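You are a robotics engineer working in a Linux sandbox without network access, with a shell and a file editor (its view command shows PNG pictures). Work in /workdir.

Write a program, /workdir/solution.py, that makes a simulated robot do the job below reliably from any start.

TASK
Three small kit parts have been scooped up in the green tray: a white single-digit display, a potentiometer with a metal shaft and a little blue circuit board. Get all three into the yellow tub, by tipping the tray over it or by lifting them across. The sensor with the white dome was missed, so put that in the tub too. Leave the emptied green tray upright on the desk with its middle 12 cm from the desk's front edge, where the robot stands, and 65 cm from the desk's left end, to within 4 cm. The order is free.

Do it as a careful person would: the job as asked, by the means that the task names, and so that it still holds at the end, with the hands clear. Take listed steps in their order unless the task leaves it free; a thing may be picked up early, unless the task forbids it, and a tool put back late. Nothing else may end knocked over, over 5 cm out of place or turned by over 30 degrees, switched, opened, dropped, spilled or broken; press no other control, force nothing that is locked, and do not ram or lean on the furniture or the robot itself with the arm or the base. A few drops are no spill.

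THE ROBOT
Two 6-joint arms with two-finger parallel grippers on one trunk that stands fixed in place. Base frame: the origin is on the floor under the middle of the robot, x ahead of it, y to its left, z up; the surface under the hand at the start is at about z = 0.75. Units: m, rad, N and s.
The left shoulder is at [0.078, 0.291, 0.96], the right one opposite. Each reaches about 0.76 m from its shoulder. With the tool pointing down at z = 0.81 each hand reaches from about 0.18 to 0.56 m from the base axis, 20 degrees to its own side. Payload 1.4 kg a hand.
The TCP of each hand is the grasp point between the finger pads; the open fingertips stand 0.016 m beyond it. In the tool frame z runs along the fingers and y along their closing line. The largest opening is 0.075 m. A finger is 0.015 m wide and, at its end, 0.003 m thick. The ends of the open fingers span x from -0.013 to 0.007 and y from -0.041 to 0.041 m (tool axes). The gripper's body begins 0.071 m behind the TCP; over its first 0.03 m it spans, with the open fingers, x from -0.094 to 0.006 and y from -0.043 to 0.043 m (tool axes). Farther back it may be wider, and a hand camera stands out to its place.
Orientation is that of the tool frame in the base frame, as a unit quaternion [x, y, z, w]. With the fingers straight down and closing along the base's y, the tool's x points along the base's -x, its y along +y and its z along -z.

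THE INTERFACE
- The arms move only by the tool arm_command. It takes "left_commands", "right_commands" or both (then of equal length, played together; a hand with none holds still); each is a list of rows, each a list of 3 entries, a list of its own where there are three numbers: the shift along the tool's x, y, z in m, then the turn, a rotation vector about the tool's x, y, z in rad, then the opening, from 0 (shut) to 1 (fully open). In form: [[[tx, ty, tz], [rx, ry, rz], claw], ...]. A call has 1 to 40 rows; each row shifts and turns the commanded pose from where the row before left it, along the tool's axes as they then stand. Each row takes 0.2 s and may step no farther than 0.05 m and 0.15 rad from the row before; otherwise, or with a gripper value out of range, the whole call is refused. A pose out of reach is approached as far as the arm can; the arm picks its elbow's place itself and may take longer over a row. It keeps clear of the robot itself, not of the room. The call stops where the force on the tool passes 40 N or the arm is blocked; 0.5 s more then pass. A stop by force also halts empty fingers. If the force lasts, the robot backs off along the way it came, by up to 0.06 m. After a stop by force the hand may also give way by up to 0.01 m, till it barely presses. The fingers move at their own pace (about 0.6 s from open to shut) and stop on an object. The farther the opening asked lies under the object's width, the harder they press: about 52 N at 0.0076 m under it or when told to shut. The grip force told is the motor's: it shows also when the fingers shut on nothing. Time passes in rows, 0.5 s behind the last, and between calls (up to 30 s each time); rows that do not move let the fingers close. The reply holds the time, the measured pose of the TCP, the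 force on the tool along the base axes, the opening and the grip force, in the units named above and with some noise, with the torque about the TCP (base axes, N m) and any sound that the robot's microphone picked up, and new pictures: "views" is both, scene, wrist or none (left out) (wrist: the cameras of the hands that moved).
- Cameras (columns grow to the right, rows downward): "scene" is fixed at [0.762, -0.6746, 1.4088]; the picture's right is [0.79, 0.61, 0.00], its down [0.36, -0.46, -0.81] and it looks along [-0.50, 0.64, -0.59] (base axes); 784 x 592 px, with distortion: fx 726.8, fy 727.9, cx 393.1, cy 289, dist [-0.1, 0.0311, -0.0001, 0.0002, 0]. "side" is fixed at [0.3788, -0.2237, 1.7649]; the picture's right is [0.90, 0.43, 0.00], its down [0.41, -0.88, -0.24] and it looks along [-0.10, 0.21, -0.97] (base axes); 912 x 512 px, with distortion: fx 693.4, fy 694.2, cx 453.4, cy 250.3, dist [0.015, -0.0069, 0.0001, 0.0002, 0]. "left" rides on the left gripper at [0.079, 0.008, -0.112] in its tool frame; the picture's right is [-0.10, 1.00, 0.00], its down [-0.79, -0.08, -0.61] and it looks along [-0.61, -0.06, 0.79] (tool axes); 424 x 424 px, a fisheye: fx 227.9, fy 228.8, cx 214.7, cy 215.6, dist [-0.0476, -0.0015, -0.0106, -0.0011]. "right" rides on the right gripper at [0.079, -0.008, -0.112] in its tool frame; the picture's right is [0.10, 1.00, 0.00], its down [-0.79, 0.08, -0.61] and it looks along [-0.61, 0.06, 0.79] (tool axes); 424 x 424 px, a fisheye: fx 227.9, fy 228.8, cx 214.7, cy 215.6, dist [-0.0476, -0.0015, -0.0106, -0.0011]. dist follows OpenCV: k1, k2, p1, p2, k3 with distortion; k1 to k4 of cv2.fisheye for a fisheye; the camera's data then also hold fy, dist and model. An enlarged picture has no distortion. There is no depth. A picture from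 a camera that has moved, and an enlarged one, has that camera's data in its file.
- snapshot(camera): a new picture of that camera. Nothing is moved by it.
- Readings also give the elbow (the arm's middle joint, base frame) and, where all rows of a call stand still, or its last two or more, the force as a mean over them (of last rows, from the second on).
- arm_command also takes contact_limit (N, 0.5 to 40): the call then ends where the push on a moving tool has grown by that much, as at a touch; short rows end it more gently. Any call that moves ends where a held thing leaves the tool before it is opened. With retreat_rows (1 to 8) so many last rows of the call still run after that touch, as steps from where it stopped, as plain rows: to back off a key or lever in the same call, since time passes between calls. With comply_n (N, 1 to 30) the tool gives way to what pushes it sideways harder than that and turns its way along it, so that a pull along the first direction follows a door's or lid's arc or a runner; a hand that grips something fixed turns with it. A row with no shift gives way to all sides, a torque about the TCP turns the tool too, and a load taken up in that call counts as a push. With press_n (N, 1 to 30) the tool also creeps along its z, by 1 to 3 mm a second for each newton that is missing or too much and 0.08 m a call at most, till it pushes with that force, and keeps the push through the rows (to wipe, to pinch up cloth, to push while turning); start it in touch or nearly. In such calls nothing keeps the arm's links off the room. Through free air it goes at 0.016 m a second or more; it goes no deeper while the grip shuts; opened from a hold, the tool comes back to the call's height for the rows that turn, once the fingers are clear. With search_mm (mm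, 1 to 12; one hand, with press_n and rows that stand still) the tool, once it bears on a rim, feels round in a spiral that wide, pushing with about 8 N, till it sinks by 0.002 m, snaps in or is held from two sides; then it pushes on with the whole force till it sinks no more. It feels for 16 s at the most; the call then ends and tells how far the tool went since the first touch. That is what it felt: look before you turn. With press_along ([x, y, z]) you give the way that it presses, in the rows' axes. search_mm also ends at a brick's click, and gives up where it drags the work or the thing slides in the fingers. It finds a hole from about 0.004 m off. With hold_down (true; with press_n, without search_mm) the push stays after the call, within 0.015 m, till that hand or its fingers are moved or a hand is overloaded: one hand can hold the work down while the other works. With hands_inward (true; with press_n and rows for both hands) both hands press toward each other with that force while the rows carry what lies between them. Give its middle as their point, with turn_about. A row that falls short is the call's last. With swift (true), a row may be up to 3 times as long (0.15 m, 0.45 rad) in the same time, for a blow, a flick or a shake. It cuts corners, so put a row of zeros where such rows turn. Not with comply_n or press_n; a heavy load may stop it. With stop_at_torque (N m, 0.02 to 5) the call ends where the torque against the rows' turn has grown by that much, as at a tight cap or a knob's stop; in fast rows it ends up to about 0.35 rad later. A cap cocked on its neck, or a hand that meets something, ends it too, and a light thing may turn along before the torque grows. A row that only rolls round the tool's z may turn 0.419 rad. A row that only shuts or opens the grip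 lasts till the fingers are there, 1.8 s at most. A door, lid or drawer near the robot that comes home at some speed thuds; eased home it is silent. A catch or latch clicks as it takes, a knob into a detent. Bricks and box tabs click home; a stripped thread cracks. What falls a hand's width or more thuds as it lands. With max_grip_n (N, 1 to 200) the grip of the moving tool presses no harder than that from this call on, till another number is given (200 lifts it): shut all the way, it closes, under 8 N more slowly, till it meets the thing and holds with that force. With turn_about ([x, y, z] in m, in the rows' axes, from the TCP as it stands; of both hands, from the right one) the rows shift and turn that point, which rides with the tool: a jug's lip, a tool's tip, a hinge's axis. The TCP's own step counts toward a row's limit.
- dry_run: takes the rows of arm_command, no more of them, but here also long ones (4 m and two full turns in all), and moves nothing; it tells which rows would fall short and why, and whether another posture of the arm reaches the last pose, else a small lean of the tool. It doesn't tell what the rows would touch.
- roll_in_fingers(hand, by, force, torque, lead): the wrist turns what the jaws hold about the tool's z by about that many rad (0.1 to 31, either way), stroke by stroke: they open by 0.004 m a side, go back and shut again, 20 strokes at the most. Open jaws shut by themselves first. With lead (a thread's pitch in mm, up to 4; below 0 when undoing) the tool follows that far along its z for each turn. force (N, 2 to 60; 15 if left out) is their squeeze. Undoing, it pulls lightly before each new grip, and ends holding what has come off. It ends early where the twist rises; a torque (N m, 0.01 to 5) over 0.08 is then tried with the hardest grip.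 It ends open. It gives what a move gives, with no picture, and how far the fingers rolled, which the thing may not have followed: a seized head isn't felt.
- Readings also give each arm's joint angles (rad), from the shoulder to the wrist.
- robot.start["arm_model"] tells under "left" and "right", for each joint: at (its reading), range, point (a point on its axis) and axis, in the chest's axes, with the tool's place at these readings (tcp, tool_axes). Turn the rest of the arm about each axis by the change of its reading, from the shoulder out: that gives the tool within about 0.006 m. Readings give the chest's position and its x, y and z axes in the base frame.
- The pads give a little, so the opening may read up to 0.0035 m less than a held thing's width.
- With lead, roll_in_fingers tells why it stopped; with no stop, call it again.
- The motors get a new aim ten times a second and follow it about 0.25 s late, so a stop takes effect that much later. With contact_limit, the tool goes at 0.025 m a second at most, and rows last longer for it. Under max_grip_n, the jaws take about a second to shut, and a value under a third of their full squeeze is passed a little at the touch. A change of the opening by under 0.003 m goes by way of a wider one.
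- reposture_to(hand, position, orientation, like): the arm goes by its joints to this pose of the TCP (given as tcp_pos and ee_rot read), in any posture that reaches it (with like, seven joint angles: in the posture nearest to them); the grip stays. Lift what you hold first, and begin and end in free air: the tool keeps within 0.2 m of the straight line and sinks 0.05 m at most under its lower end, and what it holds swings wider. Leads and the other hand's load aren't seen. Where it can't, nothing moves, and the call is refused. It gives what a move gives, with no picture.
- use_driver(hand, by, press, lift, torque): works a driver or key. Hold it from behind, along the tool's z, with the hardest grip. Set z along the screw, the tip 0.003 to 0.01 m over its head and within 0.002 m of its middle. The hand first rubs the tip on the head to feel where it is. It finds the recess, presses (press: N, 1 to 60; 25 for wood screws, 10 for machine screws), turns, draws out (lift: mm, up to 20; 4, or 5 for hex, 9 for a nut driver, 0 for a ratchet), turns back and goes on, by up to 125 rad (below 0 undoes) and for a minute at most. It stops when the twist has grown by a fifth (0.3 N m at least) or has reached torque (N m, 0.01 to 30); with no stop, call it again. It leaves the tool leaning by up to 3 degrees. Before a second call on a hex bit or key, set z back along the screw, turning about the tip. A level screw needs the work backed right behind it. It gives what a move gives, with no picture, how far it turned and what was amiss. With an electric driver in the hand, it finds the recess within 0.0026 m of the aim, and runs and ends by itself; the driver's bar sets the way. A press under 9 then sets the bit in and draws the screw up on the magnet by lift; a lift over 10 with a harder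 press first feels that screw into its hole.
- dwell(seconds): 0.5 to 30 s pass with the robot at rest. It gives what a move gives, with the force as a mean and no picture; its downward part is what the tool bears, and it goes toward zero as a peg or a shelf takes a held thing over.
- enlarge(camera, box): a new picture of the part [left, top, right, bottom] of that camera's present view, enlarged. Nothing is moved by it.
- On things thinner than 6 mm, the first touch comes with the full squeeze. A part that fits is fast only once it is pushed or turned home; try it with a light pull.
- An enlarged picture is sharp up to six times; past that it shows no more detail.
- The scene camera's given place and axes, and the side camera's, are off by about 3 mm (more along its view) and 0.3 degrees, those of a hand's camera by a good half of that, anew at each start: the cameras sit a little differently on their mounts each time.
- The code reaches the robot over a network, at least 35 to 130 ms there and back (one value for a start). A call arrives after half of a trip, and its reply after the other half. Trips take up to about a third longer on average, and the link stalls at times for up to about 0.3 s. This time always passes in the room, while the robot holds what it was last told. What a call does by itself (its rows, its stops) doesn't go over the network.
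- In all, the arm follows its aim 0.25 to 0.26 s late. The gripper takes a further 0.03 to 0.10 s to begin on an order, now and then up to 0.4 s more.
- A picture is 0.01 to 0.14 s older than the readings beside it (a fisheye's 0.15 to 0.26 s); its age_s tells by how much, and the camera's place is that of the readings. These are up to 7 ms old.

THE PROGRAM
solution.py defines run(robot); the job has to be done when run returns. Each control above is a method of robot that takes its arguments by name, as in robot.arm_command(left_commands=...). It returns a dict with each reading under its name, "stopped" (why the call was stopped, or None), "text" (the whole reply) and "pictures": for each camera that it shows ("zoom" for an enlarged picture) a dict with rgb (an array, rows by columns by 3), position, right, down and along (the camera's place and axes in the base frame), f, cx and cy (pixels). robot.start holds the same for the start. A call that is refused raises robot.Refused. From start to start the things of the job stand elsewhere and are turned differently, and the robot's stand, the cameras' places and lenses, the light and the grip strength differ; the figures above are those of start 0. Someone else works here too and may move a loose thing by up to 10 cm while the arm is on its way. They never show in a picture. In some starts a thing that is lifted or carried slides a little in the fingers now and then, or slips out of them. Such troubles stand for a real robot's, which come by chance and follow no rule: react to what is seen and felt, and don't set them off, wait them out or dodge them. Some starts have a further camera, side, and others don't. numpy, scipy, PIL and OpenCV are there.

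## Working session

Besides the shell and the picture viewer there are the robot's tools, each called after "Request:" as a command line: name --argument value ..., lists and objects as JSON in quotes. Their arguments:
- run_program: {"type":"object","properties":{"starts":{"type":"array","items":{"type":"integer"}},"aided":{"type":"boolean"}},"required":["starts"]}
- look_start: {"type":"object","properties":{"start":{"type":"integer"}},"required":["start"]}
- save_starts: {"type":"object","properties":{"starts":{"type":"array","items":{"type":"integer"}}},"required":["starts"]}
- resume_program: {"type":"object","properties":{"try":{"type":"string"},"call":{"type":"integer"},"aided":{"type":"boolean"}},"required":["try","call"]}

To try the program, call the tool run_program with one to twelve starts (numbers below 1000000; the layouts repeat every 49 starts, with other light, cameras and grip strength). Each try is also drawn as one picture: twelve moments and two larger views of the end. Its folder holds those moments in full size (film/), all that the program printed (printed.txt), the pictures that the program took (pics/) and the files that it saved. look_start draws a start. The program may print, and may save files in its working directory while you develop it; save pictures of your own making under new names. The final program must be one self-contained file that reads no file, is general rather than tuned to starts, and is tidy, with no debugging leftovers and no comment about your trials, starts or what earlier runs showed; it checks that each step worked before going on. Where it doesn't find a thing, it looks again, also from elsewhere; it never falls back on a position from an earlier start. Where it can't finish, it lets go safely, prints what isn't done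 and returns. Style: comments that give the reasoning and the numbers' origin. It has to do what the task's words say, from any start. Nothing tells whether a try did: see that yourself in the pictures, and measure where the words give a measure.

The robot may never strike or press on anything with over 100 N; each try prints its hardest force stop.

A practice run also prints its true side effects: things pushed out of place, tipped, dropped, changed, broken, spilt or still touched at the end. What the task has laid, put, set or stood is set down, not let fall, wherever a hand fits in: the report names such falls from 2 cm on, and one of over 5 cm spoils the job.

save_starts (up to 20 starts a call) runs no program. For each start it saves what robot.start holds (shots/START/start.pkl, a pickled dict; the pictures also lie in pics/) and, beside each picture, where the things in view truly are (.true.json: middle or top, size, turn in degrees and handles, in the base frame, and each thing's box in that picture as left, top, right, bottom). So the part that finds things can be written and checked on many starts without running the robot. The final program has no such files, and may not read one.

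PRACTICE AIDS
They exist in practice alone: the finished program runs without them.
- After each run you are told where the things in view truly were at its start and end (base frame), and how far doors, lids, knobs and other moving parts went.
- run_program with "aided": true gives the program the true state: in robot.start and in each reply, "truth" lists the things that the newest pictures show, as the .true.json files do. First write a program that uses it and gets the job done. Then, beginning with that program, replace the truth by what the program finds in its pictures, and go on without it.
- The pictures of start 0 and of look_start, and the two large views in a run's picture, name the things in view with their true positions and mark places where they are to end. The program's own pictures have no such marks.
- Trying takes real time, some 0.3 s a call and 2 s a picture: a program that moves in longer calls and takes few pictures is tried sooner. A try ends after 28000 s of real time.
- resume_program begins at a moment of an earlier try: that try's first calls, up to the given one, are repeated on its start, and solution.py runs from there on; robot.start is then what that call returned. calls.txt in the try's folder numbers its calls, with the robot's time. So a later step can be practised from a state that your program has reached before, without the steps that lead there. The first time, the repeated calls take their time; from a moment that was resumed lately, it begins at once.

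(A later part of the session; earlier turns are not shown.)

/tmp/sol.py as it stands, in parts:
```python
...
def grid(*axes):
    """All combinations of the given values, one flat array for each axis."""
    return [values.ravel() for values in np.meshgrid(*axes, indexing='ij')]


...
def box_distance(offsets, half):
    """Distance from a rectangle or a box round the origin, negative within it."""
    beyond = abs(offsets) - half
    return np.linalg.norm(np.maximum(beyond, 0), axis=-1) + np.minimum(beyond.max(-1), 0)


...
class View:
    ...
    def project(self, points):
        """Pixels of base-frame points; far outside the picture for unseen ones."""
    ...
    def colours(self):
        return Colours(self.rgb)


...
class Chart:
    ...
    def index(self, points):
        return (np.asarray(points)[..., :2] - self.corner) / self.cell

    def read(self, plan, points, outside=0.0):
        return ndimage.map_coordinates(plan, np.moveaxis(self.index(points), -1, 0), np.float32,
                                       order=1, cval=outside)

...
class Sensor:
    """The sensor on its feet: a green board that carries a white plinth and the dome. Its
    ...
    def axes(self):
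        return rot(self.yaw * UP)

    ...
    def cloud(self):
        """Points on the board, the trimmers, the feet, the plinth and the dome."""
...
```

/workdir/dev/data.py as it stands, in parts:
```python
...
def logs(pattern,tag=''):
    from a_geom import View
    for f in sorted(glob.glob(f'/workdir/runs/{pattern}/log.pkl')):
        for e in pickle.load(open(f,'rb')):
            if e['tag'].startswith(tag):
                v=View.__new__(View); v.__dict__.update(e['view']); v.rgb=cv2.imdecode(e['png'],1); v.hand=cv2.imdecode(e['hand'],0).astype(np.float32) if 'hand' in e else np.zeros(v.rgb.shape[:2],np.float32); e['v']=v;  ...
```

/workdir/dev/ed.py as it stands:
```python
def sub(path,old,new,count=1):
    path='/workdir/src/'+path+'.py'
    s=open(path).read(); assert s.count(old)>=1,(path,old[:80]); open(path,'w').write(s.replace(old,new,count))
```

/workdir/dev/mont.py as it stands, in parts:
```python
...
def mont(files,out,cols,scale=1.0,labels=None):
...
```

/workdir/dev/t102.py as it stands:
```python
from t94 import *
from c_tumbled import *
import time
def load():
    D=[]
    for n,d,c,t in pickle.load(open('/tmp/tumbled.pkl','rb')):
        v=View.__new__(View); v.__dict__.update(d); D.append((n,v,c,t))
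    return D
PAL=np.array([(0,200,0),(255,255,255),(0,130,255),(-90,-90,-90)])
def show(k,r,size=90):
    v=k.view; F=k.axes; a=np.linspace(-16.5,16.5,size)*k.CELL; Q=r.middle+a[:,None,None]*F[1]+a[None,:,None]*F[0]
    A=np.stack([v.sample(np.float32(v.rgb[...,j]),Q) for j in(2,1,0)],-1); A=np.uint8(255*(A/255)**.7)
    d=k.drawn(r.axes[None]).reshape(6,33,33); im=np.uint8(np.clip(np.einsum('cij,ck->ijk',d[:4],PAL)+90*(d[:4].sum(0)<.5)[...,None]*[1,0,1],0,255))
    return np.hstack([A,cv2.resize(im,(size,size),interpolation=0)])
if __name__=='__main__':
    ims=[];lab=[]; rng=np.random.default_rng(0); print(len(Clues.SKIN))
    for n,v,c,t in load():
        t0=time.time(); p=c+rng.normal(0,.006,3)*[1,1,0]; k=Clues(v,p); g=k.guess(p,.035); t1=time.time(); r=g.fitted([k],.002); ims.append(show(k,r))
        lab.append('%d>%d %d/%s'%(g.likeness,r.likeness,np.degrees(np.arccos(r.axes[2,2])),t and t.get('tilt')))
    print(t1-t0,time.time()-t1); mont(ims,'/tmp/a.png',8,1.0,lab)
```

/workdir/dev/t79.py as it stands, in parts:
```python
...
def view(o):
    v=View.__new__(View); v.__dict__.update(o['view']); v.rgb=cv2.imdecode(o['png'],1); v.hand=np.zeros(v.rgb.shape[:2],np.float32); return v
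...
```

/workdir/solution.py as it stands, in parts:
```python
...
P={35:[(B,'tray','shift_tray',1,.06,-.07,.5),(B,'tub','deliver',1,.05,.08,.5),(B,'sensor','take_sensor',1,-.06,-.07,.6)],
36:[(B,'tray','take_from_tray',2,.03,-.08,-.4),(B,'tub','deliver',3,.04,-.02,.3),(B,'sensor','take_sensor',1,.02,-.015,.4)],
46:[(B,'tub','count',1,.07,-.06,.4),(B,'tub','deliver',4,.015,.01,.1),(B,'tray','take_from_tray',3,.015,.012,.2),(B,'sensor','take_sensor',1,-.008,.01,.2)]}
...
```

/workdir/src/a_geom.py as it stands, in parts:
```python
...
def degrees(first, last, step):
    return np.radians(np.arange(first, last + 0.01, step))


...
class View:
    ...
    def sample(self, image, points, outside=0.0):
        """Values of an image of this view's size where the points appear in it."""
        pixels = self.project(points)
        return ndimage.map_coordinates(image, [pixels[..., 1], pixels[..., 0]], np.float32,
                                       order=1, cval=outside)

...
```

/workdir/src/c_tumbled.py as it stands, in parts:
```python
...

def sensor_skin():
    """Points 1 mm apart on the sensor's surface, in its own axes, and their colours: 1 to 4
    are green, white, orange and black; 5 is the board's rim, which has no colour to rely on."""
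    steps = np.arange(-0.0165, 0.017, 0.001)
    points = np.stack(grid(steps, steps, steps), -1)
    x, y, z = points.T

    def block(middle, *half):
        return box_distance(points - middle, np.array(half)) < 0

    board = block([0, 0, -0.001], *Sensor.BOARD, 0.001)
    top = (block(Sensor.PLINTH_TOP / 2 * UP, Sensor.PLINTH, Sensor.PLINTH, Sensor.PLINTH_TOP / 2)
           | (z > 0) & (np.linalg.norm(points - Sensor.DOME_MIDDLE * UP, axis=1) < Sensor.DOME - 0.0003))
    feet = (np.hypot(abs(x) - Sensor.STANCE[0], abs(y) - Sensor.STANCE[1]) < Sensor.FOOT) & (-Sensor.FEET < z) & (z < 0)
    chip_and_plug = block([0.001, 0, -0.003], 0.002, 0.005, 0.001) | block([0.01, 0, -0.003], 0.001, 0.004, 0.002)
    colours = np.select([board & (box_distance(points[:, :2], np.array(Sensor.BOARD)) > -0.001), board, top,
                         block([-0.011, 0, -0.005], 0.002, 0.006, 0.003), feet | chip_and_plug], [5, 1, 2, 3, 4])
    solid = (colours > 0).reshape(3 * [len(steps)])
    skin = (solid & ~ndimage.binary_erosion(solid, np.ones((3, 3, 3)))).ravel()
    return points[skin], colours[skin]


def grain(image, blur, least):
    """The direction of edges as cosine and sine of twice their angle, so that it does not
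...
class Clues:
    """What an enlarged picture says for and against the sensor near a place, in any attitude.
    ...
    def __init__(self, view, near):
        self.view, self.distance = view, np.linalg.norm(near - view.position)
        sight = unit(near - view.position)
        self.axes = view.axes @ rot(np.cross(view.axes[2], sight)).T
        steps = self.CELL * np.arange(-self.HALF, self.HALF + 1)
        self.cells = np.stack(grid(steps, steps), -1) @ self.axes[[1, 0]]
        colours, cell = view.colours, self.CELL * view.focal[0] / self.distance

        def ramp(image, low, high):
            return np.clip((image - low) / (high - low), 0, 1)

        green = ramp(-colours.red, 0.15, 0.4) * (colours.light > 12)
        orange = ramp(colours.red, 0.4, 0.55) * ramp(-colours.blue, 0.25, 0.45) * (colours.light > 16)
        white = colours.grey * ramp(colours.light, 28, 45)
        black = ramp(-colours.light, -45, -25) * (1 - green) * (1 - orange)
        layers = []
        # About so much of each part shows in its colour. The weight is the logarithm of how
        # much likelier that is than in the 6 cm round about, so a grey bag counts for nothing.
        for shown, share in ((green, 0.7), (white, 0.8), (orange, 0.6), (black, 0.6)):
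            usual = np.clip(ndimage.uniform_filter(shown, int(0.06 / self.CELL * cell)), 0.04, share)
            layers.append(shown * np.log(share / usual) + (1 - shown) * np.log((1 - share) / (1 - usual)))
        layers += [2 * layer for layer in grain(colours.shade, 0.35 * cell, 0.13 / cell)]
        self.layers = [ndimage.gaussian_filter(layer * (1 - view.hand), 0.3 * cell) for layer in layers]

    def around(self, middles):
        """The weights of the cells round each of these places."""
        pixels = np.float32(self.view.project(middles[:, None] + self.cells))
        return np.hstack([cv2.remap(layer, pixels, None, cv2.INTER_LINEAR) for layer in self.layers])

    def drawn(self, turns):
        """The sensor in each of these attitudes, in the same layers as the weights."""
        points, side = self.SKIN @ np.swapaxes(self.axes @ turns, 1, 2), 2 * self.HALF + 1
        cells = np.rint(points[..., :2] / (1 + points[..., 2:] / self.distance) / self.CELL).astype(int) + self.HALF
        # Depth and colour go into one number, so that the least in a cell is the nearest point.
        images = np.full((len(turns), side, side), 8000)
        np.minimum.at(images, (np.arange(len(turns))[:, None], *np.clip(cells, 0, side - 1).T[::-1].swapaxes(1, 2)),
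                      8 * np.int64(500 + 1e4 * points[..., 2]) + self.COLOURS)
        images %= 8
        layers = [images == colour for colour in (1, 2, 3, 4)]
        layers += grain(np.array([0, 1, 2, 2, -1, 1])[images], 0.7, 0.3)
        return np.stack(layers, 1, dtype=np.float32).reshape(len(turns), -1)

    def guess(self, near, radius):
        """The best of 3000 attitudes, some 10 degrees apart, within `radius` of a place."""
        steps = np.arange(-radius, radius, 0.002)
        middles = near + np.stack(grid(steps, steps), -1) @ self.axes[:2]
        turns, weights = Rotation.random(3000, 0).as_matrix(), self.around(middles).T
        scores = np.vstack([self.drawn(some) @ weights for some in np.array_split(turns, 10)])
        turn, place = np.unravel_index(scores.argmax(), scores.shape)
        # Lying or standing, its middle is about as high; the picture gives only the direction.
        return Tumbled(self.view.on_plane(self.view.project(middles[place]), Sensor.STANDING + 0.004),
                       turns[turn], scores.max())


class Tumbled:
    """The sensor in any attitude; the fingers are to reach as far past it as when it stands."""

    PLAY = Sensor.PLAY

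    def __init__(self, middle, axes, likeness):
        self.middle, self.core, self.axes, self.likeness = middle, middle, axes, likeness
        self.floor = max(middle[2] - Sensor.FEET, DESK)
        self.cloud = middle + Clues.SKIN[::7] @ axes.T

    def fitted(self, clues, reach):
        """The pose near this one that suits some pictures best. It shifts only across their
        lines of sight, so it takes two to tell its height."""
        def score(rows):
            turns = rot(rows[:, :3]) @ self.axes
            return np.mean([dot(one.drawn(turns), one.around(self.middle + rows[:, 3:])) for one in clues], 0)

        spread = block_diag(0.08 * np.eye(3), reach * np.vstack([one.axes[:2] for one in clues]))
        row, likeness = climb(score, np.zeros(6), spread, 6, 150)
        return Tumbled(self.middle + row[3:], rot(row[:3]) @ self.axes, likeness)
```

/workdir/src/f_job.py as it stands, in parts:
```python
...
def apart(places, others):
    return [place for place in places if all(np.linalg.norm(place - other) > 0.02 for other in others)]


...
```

View /tmp/a.png

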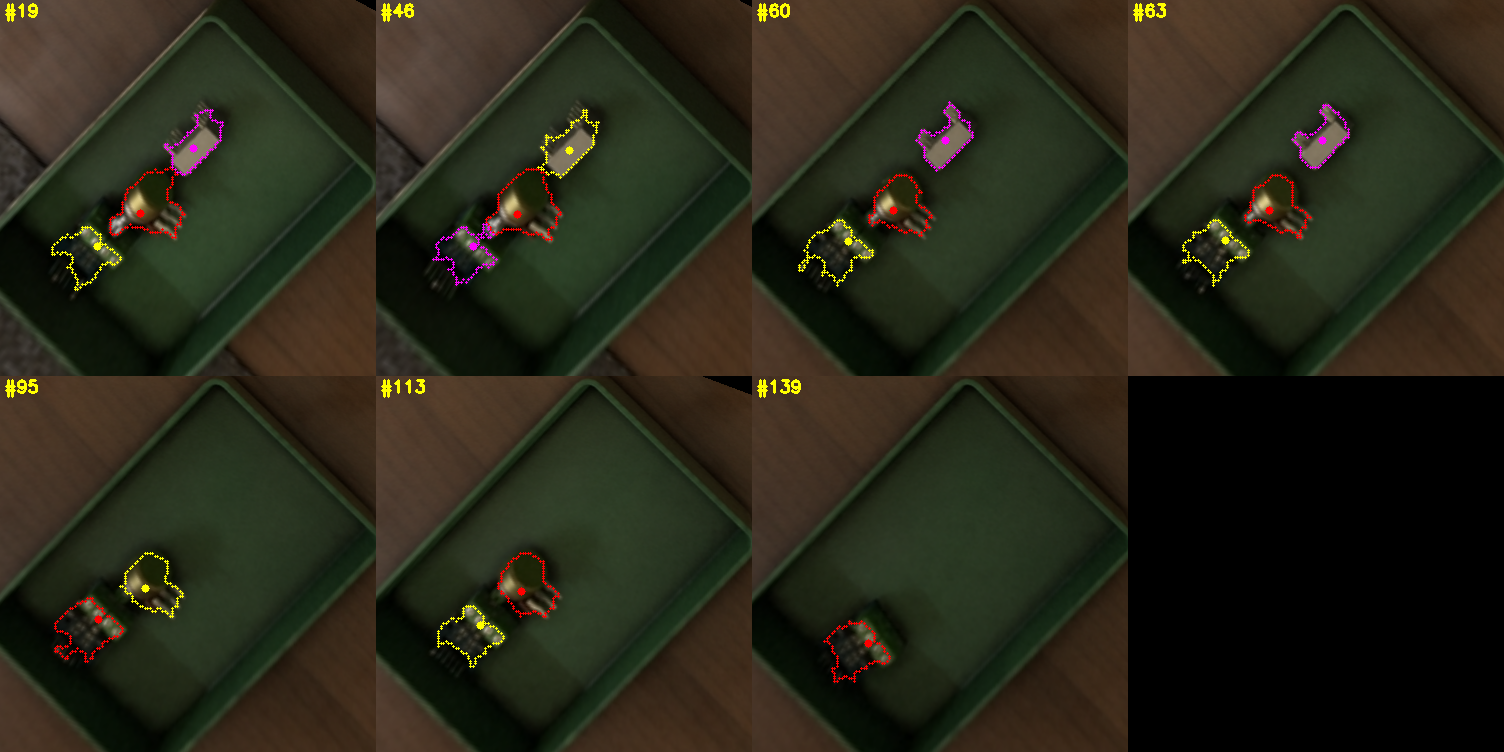

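```bash
cd /workdir/dev; sed -n 182,200p ../src/a_geom.py; cat t100.py | head -40; cat > t104.py <<'EOF'
from data import *
import sys; sys.path.insert(0,'../src')
from t102 import show
from c_tumbled import *
G={'058_start47':[(102,105,108),(118,121,124)],'058_start22':[(110,113,116),(118,121)],'058_start3':[(105,108,111),(113,116)],'058_start4':[(70,73,76),(78,81)]}
def groups():
    for run,gs in G.items():
        E={e['n']:e for e in logs(run) if e['tag']=='zoom right'}
        for g in gs: yield run,[E[n] for n in g if n in E]
if __name__=='__main__':
    ims=[];lab=[]
    for run,es in groups():
        for e in es:
            t=e['T']['motion sensor']; k=Clues(e['v'],t['c']); g=k.guess(t['c'],.009); r=g.fitted([k],.002); c=e['v'].colours
            dome=r.middle+r.axes[:,2]*.008
            ims.append(show(k,r,120)); lab.append('%d %d/%s L%d/%d'%(r.likeness,np.degrees(np.arccos(r.axes[2,2])),t['tilt'],e['v'].sample(c.light,dome[None])[0],np.median(c.light)))
    mont(ims,'/tmp/a.png',6,1.0,lab)
EOF
python t104.py
```

```text
class Colours:
    """A picture's colours as logarithmic ratios, which shade leaves almost alone."""

    def __init__(self, rgb):
        # The small offset keeps the grain of black pixels from counting as colour.
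        self.rgb = cv2.GaussianBlur(rgb, (0, 0), 0.8).astype(np.float32) + 2
        red, green, blue = np.moveaxis(self.rgb, -1, 0)
        self.light = self.rgb.max(-1)
        self.shade = np.log(self.rgb.mean(-1) + 6)
        self.red, self.blue = np.log(red / green), np.log(blue / green)
        # (red, blue) is near (-0.3, -0.4) on the tray, (0.4, -1 or less) on the tub,
        # (0.3, -0.4) on wood and (0, -0.1) on white things, each give or take 0.13.
        # The limits lie between these.
        lit = self.light > 14
        self.green = lit & (self.red < -0.12) & (self.blue < -0.18)
        self.yellow = lit & (self.red > 0.15) & (self.blue < -0.72)
        self.wood = lit & (self.red > 0.17) & (self.blue < -0.2) & ~self.yellow
        self.grey = (abs(self.red) < 0.17) & (abs(self.blue + 0.09) < 0.2)
# dataset of tumbled sensor pictures
from t94 import *
import os
def dataset():
    D=[]
    for n in sorted(int(f.split('_')[0]) for f in os.listdir('/workdir/runs/055_start3036/pics') if f.endswith('zoom.png')):
        if n<240 or n>420: continue
        v=pic('055_start3036',f'{n}_zoom'); c=np.array([.726,-.052,.763]); p=v.project(c)
        if (p>.15*v.size).all() and (p<.85*v.size).all(): D.append((f'3036/{n}',v,c,None))
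    for e in logs('0[1-5]*'):
        t=e['T'].get('motion sensor')
        if not t or abs(t.get('tilt',0))<15 or not e['tag'].startswith(('zoom','sensor')): continue
        v=e['v']; p=v.project(t['c'])
        if t['c'][2]<.785 and (p>.2*v.size).all() and (p<.8*v.size).all() and np.linalg.norm((t['c']-e['T']['spent cell tub']['c'])[:2])>.04 and not any(np.array_equal(v.position,d[1].position) for d in D[-3:]): D.append((e['run'][:3]+e['run'][9:]+'/%d'%e['n'],v,t['c'],t))
    return D
if __name__=='__main__':
    D=dataset(); pickle.dump([(n,{k:x for k,x in v.__dict__.items()},c,t) for n,v,c,t in D],open('/tmp/tumbled.pkl','wb')); print(len(D))
    ims=[]
    for n,v,c,t in D[:60]:
        s=unit(c-v.position); l=unit(np.cross(s,UP)); d=np.cross(s,l); a=np.linspace(-.035,.035,150); P=c+a[:,None,None]*d+a[None,:,None]*l
        ims.append(np.stack([v.sample(np.float32(v.rgb[...,k]),P) for k in(2,1,0)],-1).astype(np.uint8).copy())
    mont(ims,'/tmp/a.png',10,1.0,[d[0] for d in D[:60]])
```

View /tmp/a.png

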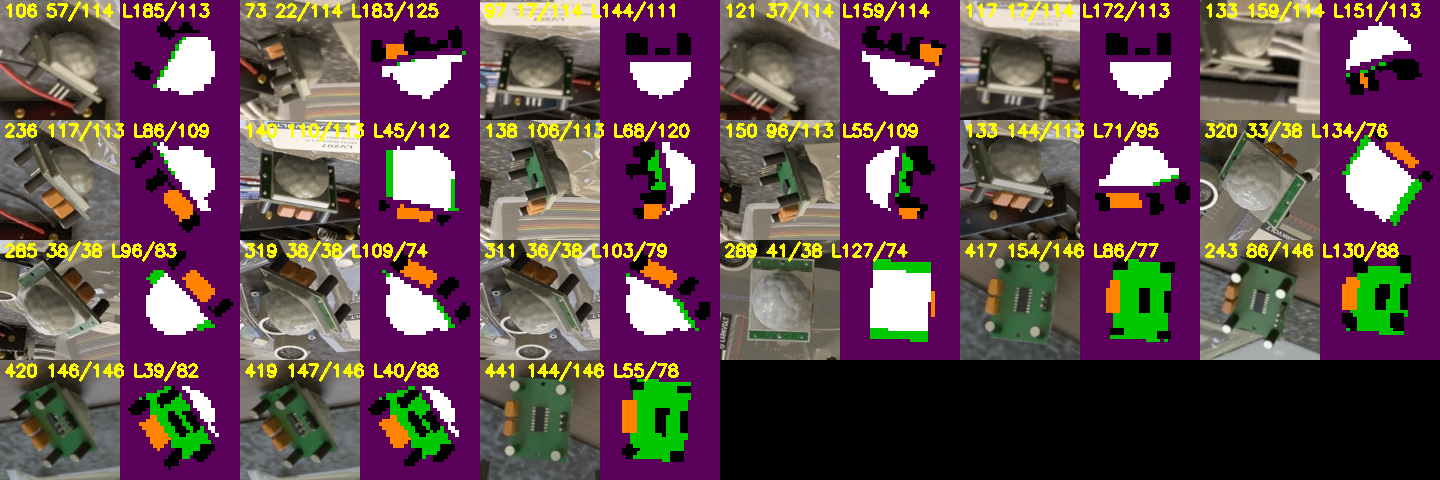

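```bash
cd /workdir/dev; cat > t105.py <<'EOF'
from t104 import *
ims=[];lab=[]
for run,es in list(groups())[0:3:2]:
    for e in es:
        t=e['T']['motion sensor']; v=e['v']; k=Clues(v,t['c']); c=v.colours; a=np.linspace(-.04,.04,180); Q=t['c']+a[:,None,None]*k.axes[1]+a[None,:,None]*k.axes[0]
        ims.append(np.uint8(255*(np.stack([v.sample(np.float32(v.rgb[...,j]),Q) for j in(2,1,0)],-1)/255)**.7)); lab.append('')
        for n,im in(('red',c.red*300+128),('blue',c.blue*200+170),('green',k.layers[0]*45+128),('white',k.layers[1]*45+128),('black',k.layers[3]*45+128),('edge',np.hypot(k.layers[4],k.layers[5])*128)):
            ims.append(np.repeat(np.uint8(np.clip(v.sample(np.float32(im),Q),0,255))[...,None],3,-1)); lab.append(n)
mont(ims,'/tmp/a.png',7,1.0,lab)
EOF
python t105.py
```

```text
(no output)
```

View /tmp/a.png

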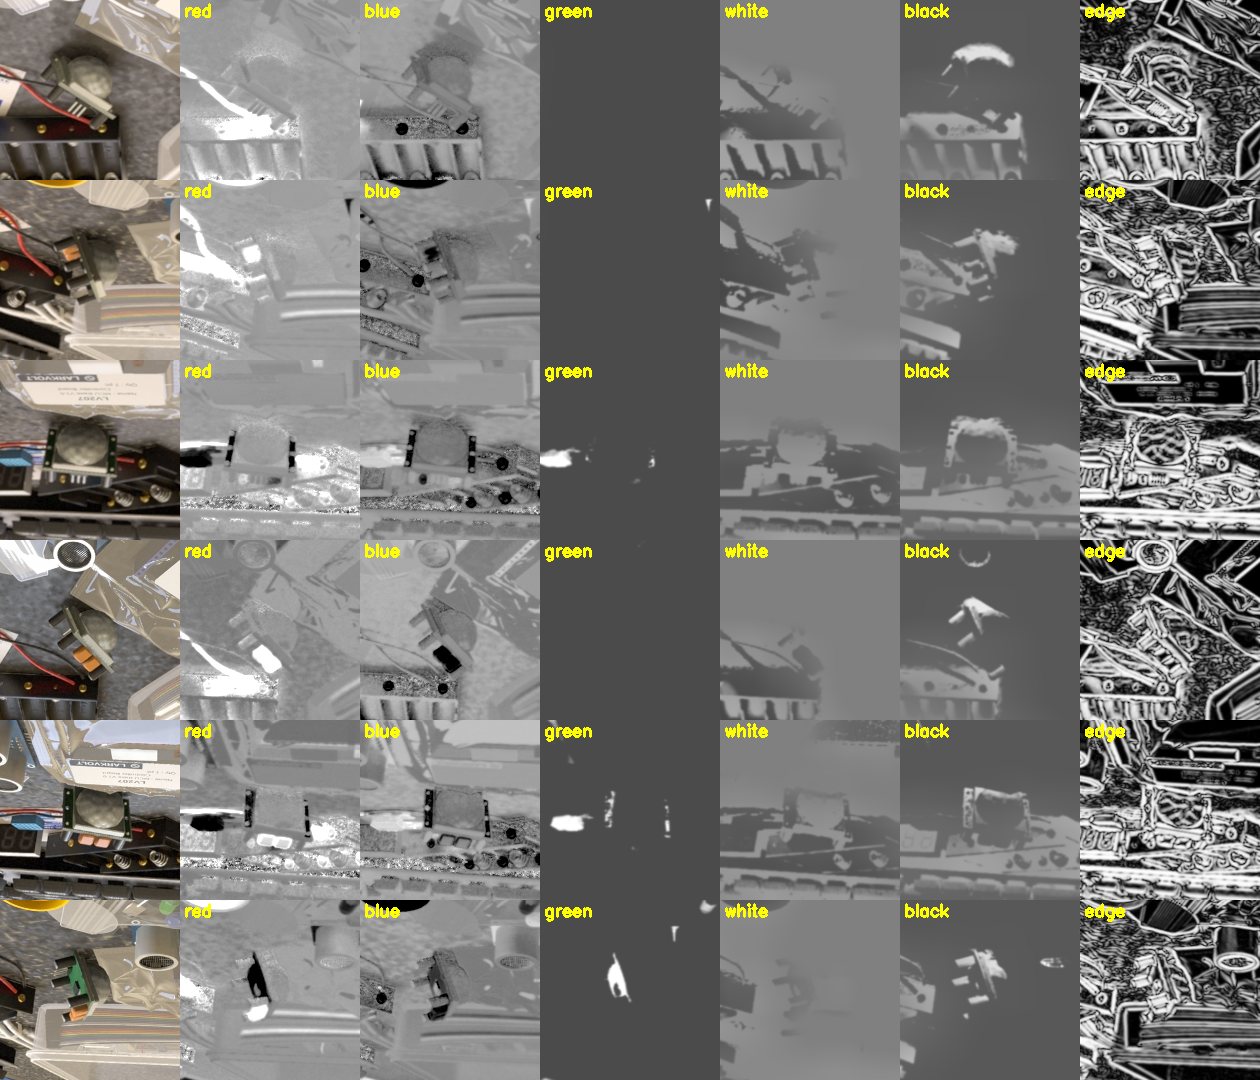

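```bash
cd /workdir/dev; cp ../src/c_tumbled.py /tmp/c_tumbled_1.py; cat > /tmp/e3.py <<'EOF'
import sys; sys.path.insert(0,'/workdir/dev')
from ed import sub
s=open('/workdir/src/c_tumbled.py').read()
a=s.index('    def guess(self, near, radius):'); b=s.index('class Tumbled:')
s=s[:a]+'''    def table(self, turns, middles):
        """How well each attitude fits at each place. Places that show within 2 mm of each
        other are worked out once."""
        pixels = self.view.project(middles) * self.distance / self.view.focal[0]
        _, some, same = np.unique(np.rint(pixels / 0.002), True, True, axis=0)
        weights = self.around(middles[some]).T
        return np.vstack([self.drawn(batch) @ weights for batch in np.array_split(turns, 10)])[:, same]


'''+s[b:]+'''

def find_tumbled(clues, near, radius):
    """The sensor within `radius` of a place, on the desk or on a pack. The search begins
    with 3000 attitudes, which lie some 10 degrees apart."""
    turns, steps = Rotation.random(3000, 0).as_matrix(), np.arange(-radius, radius, 0.002)
    middles = np.stack(grid(near[0] + steps, near[1] + steps, DESK + np.arange(0.011, 0.034, 0.003)), -1)
    scores = sum(one.table(turns, middles) for one in clues)
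    fits = [Tumbled(middles[scores[turn].argmax()], turns[turn], 0).fitted(clues, 0.002)
            for turn in np.argsort(-scores.max(1))[:3]]
    return max(fits, key=lambda fit: fit.likeness)
'''
open('/workdir/src/c_tumbled.py','w').write(s)
sub('c_tumbled','''        green = ramp(-colours.red, 0.15, 0.4) * (colours.light > 12)
        orange = ramp(colours.red, 0.4, 0.55) * ramp(-colours.blue, 0.25, 0.45) * (colours.light > 16)
        white = colours.grey * ramp(colours.light, 28, 45)
        black = ramp(-colours.light, -45, -25) * (1 - green) * (1 - orange)
''','''        green = ramp(-colours.red, 0.15, 0.4) * (colours.light > P['g'])
        orange = ramp(colours.red, 0.4, 0.55) * ramp(-colours.blue, 0.25, 0.45) * (colours.light > 16)
        white = ramp(-abs(colours.red), -P['r'], -0.17) * ramp(-abs(colours.blue + 0.09), -P['b'], -0.2) * ramp(colours.light, *P['w'])
        black = ramp(-colours.light, -45, -25) * (1 - green) * (1 - orange)
''')
sub('c_tumbled','''        layers += [2 * layer''','''        layers[:3] = [np.maximum(layer, layer * ramp(colours.light, *P['k'])) for layer in layers[:3]]
        layers += [P['e'] * layer''')
sub('c_tumbled','def sensor_skin','P=dict(g=12,r=.171,b=.201,w=(28,45),k=(0,1),e=2)\ndef sensor_skin')
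EOF
python /tmp/e3.py; cat > t106.py <<'EOF'
from t104 import *
import c_tumbled,time
Gs=[(r,es) for r,es in groups() if len(es)==3]
def test(**kw):
    old=dict(P); P.update(kw); out=[]
    for i,(run,es) in enumerate(Gs):
        t=es[0]['T']['motion sensor']; near=es[0]['at'][0]
        for near in [near]+([near+[-.05,0,0]] if i!=1 else [t['c']]):
            ks=[Clues(e['v'],near) for e in es]; r=find_tumbled(ks,near,.03); d=np.linalg.norm(r.middle-t['c'])
            out.append('%s%d'%('+' if d<.011 and abs(np.degrees(np.arccos(r.axes[2,2]))-t['tilt'])<15 else '~' if d<.015 else '-',r.likeness))
    print(kw,*out,flush=True); P.update(old)
if __name__=='__main__':
    t0=time.time(); test(); print(time.time()-t0)
    test(g=5); test(g=5,w=(12,30)); test(g=5,w=(12,30),r=.25,b=.35); test(g=5,r=.25,b=.35,k=(10,45))
EOF
timeout 560 python t106.py
```

```text
{} ~62 -39 -59 ~63 +186 -25 +278 -25 +374 -0
112.05500888824463
{'g': 5} ~61 -50 -58 ~67 +192 -25 +278 -25 +372 -0
{'g': 5, 'w': (12, 30)} -68 -25 -55 ~66 +190 -24 +275 -25 +372 -0
{'g': 5, 'w': (12, 30), 'r': 0.25, 'b': 0.35} -80 -27 -57 -66 +190 -23 +273 -25 +370 -8
{'g': 5, 'r': 0.25, 'b': 0.35, 'k': (10, 45)} -99 -28 -62 ~87 +200 -24 +278 -24 +370 -9
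```

```bash
cd /workdir/dev; cat > t107.py <<'EOF'
from t106 import *
ims=[];lab=[]
P.update(g=5,r=.25,b=.35,k=(10,45))
for run,es in Gs[:3]:
    t=es[0]['T']['motion sensor']; ks=[Clues(e['v'],t['c']) for e in es]
    R=Rotation.random(30000,1).as_matrix(); R=R[abs(np.degrees(np.arccos(R[:,2,2]))-t['tilt'])<5]; R=R[(abs(R[:,2,1])<.15)]
    st=np.arange(-.008,.009,.002); M=t['c']+np.stack(grid(st,st,st[2:-2]),-1); S=sum(k.table(R,M) for k in ks); i,j=np.unravel_index(S.argmax(),S.shape)
    r=Tumbled(M[j],R[i],0)
    print(run,S.max()/3,(M[j]-t['c']).round(4))
    for k in ks:
        d=k.drawn(r.axes[None]).reshape(6,-1); w=k.around(r.middle[None]).reshape(6,-1); print('   ',(d*w).sum(1).round(), d[:4].sum(1))
        q=r.fitted([k],.002); print('      alone',int(q.likeness),((q.middle-r.middle)*1000).round(1))
        ims.append(show(k,r,220)); lab.append('')
mont(ims,'/tmp/a.png',3,1.0,lab)
EOF
python t107.py
```

```text
058_start47 75.35459623625313 [-0.002 -0.002  0.   ]
    [-22.   7.   0. -34.  29.  56.] [ 19. 190.   0.  57.]
      alone 70 [ 0.5 -3.6 -0.9]
    [-1. -1. 32. -9. 35. 28.] [  2. 145.  19.  83.]
      alone 136 [ 0.8 -0.8 -0.9]
    [ 7. 31.  0. -8. 62. 10.] [ 60. 239.   0.  19.]
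      alone 190 [-0.3 -1.4  0.8]
058_start47 53.92619254151876 [ 0.    -0.004 -0.004]
    [-17.   9.   0. -24.  27.  49.] [ 17. 193.   0.  59.]
      alone 72 [0.8 1.7 1.7]
    [-25.  22.   0.  -8.  78.   5.] [ 63. 236.   0.  21.]
      alone 146 [ 0.3 -1.   1.9]
    [-22.   1.   0.  -9.  54.  11.] [ 25. 195.   0.  36.]
      alone 46 [ 0.2 -0.3 -0.1]
058_start22 145.61980685280918 [ 0.006  0.002 -0.002]
    [-8.  1. 88.  6. 31. 82.] [  9. 166.  38.  57.]
      alone 244 [0.3 1.1 0.9]
    [24. 27. -1. -6. 97.  1.] [ 53. 241.  29.  18.]
      alone 223 [ 0.3 -0.1  1. ]
    [ 65.   0.  17. -13.  48.  33.] [42. 85. 17. 85.]
      alone 250 [-1.1  0.2 -0.7]
```

View /tmp/a.png

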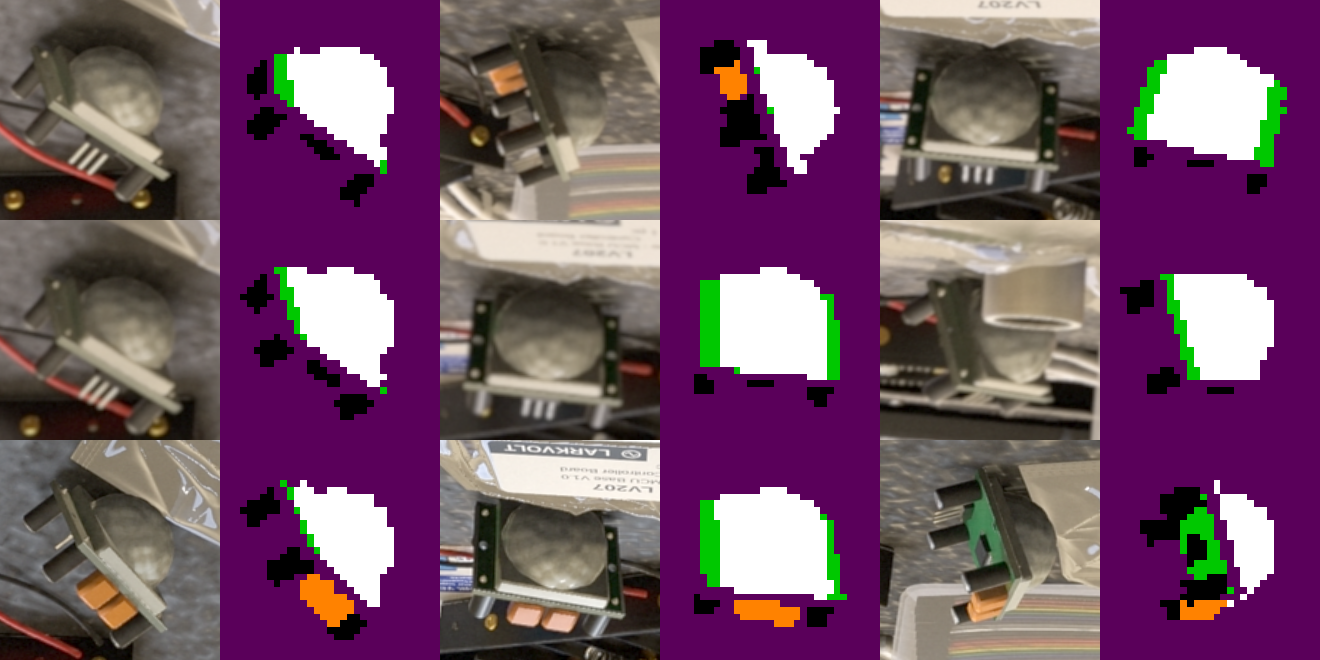

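```bash
cd /workdir/dev; cat > /tmp/e4.py <<'EOF'
import sys; sys.path.insert(0,'/workdir/dev')
from ed import sub
s=open('/workdir/src/c_tumbled.py').read()
a=s.index('def sensor_skin'); b=s.index('    solid = (colours')
s=s[:a]+'''def sensor_skin():
    """Points 1 mm apart on the sensor's surface, in its own axes, and their pieces: 1 is the
    green board, 2 the plinth, 3 the dome, 4 the orange trimmers, 5 the black feet and chip,
    and 6 the board's rim and the pins, which have no colour to rely on."""
    steps = np.arange(-0.0165, 0.017, 0.001)
    points = np.stack(grid(steps, steps, steps), -1)
    x, y, z = points.T

    def block(middle, *half):
        return box_distance(points - middle, np.array(half)) < 0

    board = block([0, 0, -0.001], *Sensor.BOARD, 0.001)
    rim = board & (box_distance(points[:, :2], np.array(Sensor.BOARD)) > -0.001)
    plinth = block(Sensor.PLINTH_TOP / 2 * UP, Sensor.PLINTH, Sensor.PLINTH, Sensor.PLINTH_TOP / 2)
    dome = (z > 0) & (np.linalg.norm(points - Sensor.DOME_MIDDLE * UP, axis=1) < Sensor.DOME - 0.0003)
    feet = (np.hypot(abs(x) - Sensor.STANCE[0], abs(y) - Sensor.STANCE[1]) < Sensor.FOOT) & (-Sensor.FEET < z) & (z < 0)
    trimmers, chip = block([-0.011, 0, -0.005], 0.002, 0.006, 0.003), block([0.001, 0, -0.003], 0.002, 0.005, 0.001)
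    pins = block([0.01, 0, -0.006], 0.001, 0.003, 0.004)
    colours = np.select([rim | pins, board, plinth, dome, trimmers, feet | chip], [6, 1, 2, 3, 4, 5])
'''+s[b:]
open('/workdir/src/c_tumbled.py','w').write(s)
sub('c_tumbled','''        layers = [images == colour for colour in (1, 2, 3, 4)]
        layers += grain(np.array([0, 1, 2, 2, -1, 1])[images], 0.7, 0.3)''','''        layers = [images == 1, (images == 2) | (images == 3), images == 4, images == 5]
        layers += grain(np.array(P['s'])[images], 0.7, 0.3)''')
sub('c_tumbled',"(black, 0.6))","(black, P['bl']))")
sub('c_tumbled',"grain(colours.shade, 0.35 * cell, 0.13 / cell)","grain(colours.shade, P['blur'] * cell, P['least'] / cell)")
sub('c_tumbled',"P=dict(g=12,r=.171,b=.201,w=(28,45),k=(0,1),e=2)","P=dict(g=5,r=.25,b=.35,w=(28,45),k=(10,45),e=2,s=[0,1,2,3.2,2,-1,1],bl=.45,blur=.35,least=.13)")
EOF
python /tmp/e4.py; cat > t108.py <<'EOF'
from t104 import *
import c_tumbled,time
Gs=[(r,es) for r,es in groups() if len(es)==3]
def test(**kw):
    old=dict(P); P.update(kw); out=[]
    for i,off in((0,0),(1,0),(2,0),(0,-.05),(1,-.06)):
        run,es=Gs[i]; t=es[0]['T']['motion sensor']; near=t['c']+[off,.003,0]
        ks=[Clues(e['v'],near) for e in es]; r=find_tumbled(ks,near,.025); d=np.linalg.norm(r.middle-t['c'])
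        out.append('%s%d'%('+' if d<.011 and abs(np.degrees(np.arccos(r.axes[2,2]))-t['tilt'])<15 else '~' if d<.015 else '-',r.likeness))
    print(kw,*out,flush=True); P.update(old)
for kw in eval(sys.argv[1]): test(**kw)
EOF
export OMP_NUM_THREADS=1 OPENBLAS_NUM_THREADS=1; (timeout 400 python t108.py "[{},dict(e=3),dict(s=[0,1,3,2,2,-1,1.5])]" & timeout 400 python t108.py "[dict(blur=.55),dict(blur=.55,least=.08,e=3),dict(w=(15,35),e=3,bl=.35)]"; wait)
```

```text
{'blur': 0.55} -99 ~86 +227 -50 -66
{} -99 ~85 +228 -43 -66
{'blur': 0.55, 'least': 0.08, 'e': 3} -151 +139 +321 -79 -118
{'e': 3} -140 -118 +298 -71 -105
{'s': [0, 1, 3, 2, 2, -1, 1.5]} -106 ~87 +222 -48 -75
{'w': (15, 35), 'e': 3, 'bl': 0.35} -139 -132 +294 -75 -108
```

```bash
cd /workdir/dev; cat > t109.py <<'EOF'
from t104 import *
import time
Gs=[(r,es) for r,es in groups() if len(es)==3]
P.update(eval(sys.argv[1])); ims=[];lab=[]
for run,es in Gs[:2]:
    t=es[0]['T']['motion sensor']; near=t['c']+[0,.003,0]; ks=[Clues(e['v'],near) for e in es]
    turns, steps = Rotation.random(3000, 0).as_matrix(), np.arange(-.025, .025, 0.002)
    middles = np.stack(grid(near[0] + steps, near[1] + steps, DESK + np.arange(0.011, 0.034, 0.003)), -1)
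    S=sum(k.table(turns,middles) for k in ks); out=[]; F=[]
    for i in np.argsort(-S.max(1))[:14]:
        r=Tumbled(middles[S[i].argmax()],turns[i],0).fitted(ks,.002); F.append(r)
        out.append('%d>%d(t%d d%d low%d)'%(S[i].max()/3,r.likeness,np.degrees(np.arccos(r.axes[2,2])),1000*np.linalg.norm(r.middle-t['c']),1000*(r.cloud[:,2].min()-DESK)))
    print(*out); r=max(F,key=lambda r:r.likeness)
    for k in ks: ims.append(show(k,r,160)); lab.append('')
mont(ims,sys.argv[2],3,1.0,lab)
EOF
export OMP_NUM_THREADS=1 OPENBLAS_NUM_THREADS=1; (python t109.py "{}" /tmp/a.png & python t109.py "dict(blur=.55,least=.08,e=3)" /tmp/b.png; wait)
```

```text
89>99(t31 d32 low17) 82>87(t33 d32 low17) 74>92(t38 d30 low17) 72>100(t29 d30 low21) 71>88(t33 d31 low18) 71>87(t38 d31 low18) 71>84(t35 d30 low16) 70>81(t19 d26 low10) 69>99(t19 d34 low22) 68>88(t21 d33 low22) 68>89(t33 d31 low18) 67>92(t36 d29 low18) 66>99(t30 d32 low17) 66>83(t25 d27 low8)
72>81(t154 d13 low12) 70>85(t146 d11 low10) 68>74(t155 d23 low6) 67>78(t116 d4 low0) 66>84(t154 d14 low13) 66>81(t149 d10 low10) 66>68(t151 d11 low11) 65>80(t140 d14 low11) 65>81(t149 d12 low11) 64>84(t143 d10 low9) 64>77(t138 d13 low10) 64>76(t147 d25 low2) 63>79(t139 d10 low10) 63>83(t133 d5 low1)
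140>151(t30 d32 low16) 130>140(t30 d32 low18) 117>132(t38 d32 low17) 116>138(t21 d33 low19) 113>142(t38 d31 low18) 113>133(t35 d31 low18) 112>117(t124 d15 low8) 111>152(t113 d5 low1) 111>149(t32 d32 low16) 111>130(t21 d31 low23) 111>151(t15 d32 low22) 111>133(t20 d27 low12) 110>149(t25 d31 low22) 110>165(t109 d3 low1)
126>136(t100 d5 low-3) 125>139(t103 d5 low-2) 122>136(t145 d26 low1) 117>138(t98 d4 low-2) 115>178(t115 d4 low1) 114>120(t144 d22 low7) 113>134(t146 d25 low2) 113>138(t155 d14 low13) 112>175(t99 d5 low-1) 112>124(t111 d13 low2) 111>139(t154 d14 low13) 111>142(t101 d3 low-3) 111>128(t93 d5 low0) 111>141(t13 d18 low3)
```

View /tmp/a.png

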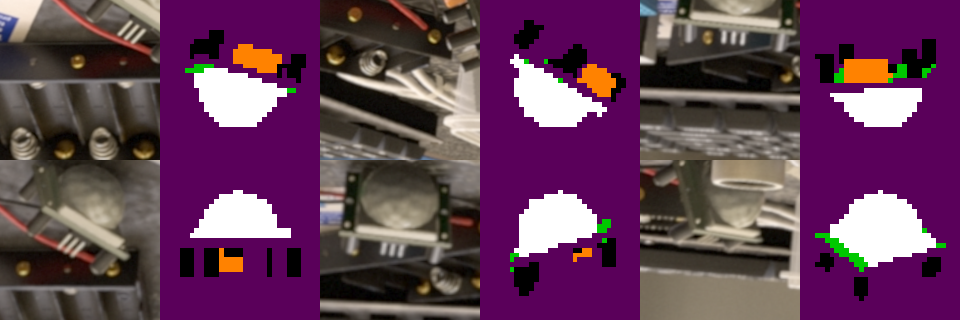

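```bash
cd /workdir/dev; cat > /tmp/e5.py <<'EOF'
import sys; sys.path.insert(0,'/workdir/dev')
from ed import sub
s=open('/workdir/src/c_tumbled.py').read()
a=s.index('def find_tumbled')
s=s[:a]+'''def find_tumbled(clues, near, radius):
    """The sensor within `radius` of a place. The search begins with 3000 attitudes, which
    lie some 10 degrees apart, and with heights up to the tops of the packs."""
    turns, steps = Rotation.random(3000, 0).as_matrix(), np.arange(-radius, radius, 0.002)
    middles = np.stack(grid(near[0] + steps, near[1] + steps, DESK + np.arange(0.011, 0.034, 0.003)), -1)

    def aloft(lowest):
        # Most likely it rests on the desk: chance fits, which float anywhere, lose by this.
        return 2000 * np.maximum(abs(lowest - DESK - 0.001) - 0.003, 0)

    scores = sum(one.table(turns, middles) for one in clues) / len(clues)
    scores -= aloft(np.float32(middles[:, 2]) + np.float32(turns[:, 2] @ Clues.SKIN.T).min(1, keepdims=True))
    fits = [Tumbled(middles[scores[turn].argmax()], turns[turn], 0).fitted(clues, 0.002)
            for turn in np.argsort(-scores.max(1))[:8]]
    return max(fits, key=lambda fit: fit.likeness - aloft(fit.cloud[:, 2].min()))
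'''
open('/workdir/src/c_tumbled.py','w').write(s)
sub('c_tumbled',"layers[:3] = [np.maximum(layer, layer * ramp(colours.light, *P['k'])) for layer in layers[:3]]","layers[0] = np.maximum(layers[0], layers[0] * ramp(colours.light, *P['k']))")
sub('c_tumbled',"w=(28,45),k=(10,45),e=2,s=[0,1,2,3.2,2,-1,1],bl=.45,blur=.35,least=.13","w=(15,35),k=(10,45),e=3,s=[0,1,2,3.2,2,-1,1],bl=.45,blur=.55,least=.08")
EOF
python /tmp/e5.py; export OMP_NUM_THREADS=1 OPENBLAS_NUM_THREADS=1; (timeout 400 python t108.py "[{},dict(e=2),dict(w=(22,42))]" & timeout 400 python t108.py "[dict(blur=.7),dict(least=.05),dict(e=2,least=.05,blur=.7)]"; wait)
```

```text
{'blur': 0.7} +231 ~172 +312 -84 -118
{} +241 +181 +317 -76 -118
{'least': 0.05} +254 +190 +330 -87 -133
{'e': 2} +167 +107 +239 -46 -80
{'e': 2, 'least': 0.05, 'blur': 0.7} +164 +121 +246 -61 -82
{'w': (22, 42)} +245 +173 +319 -75 -109
```

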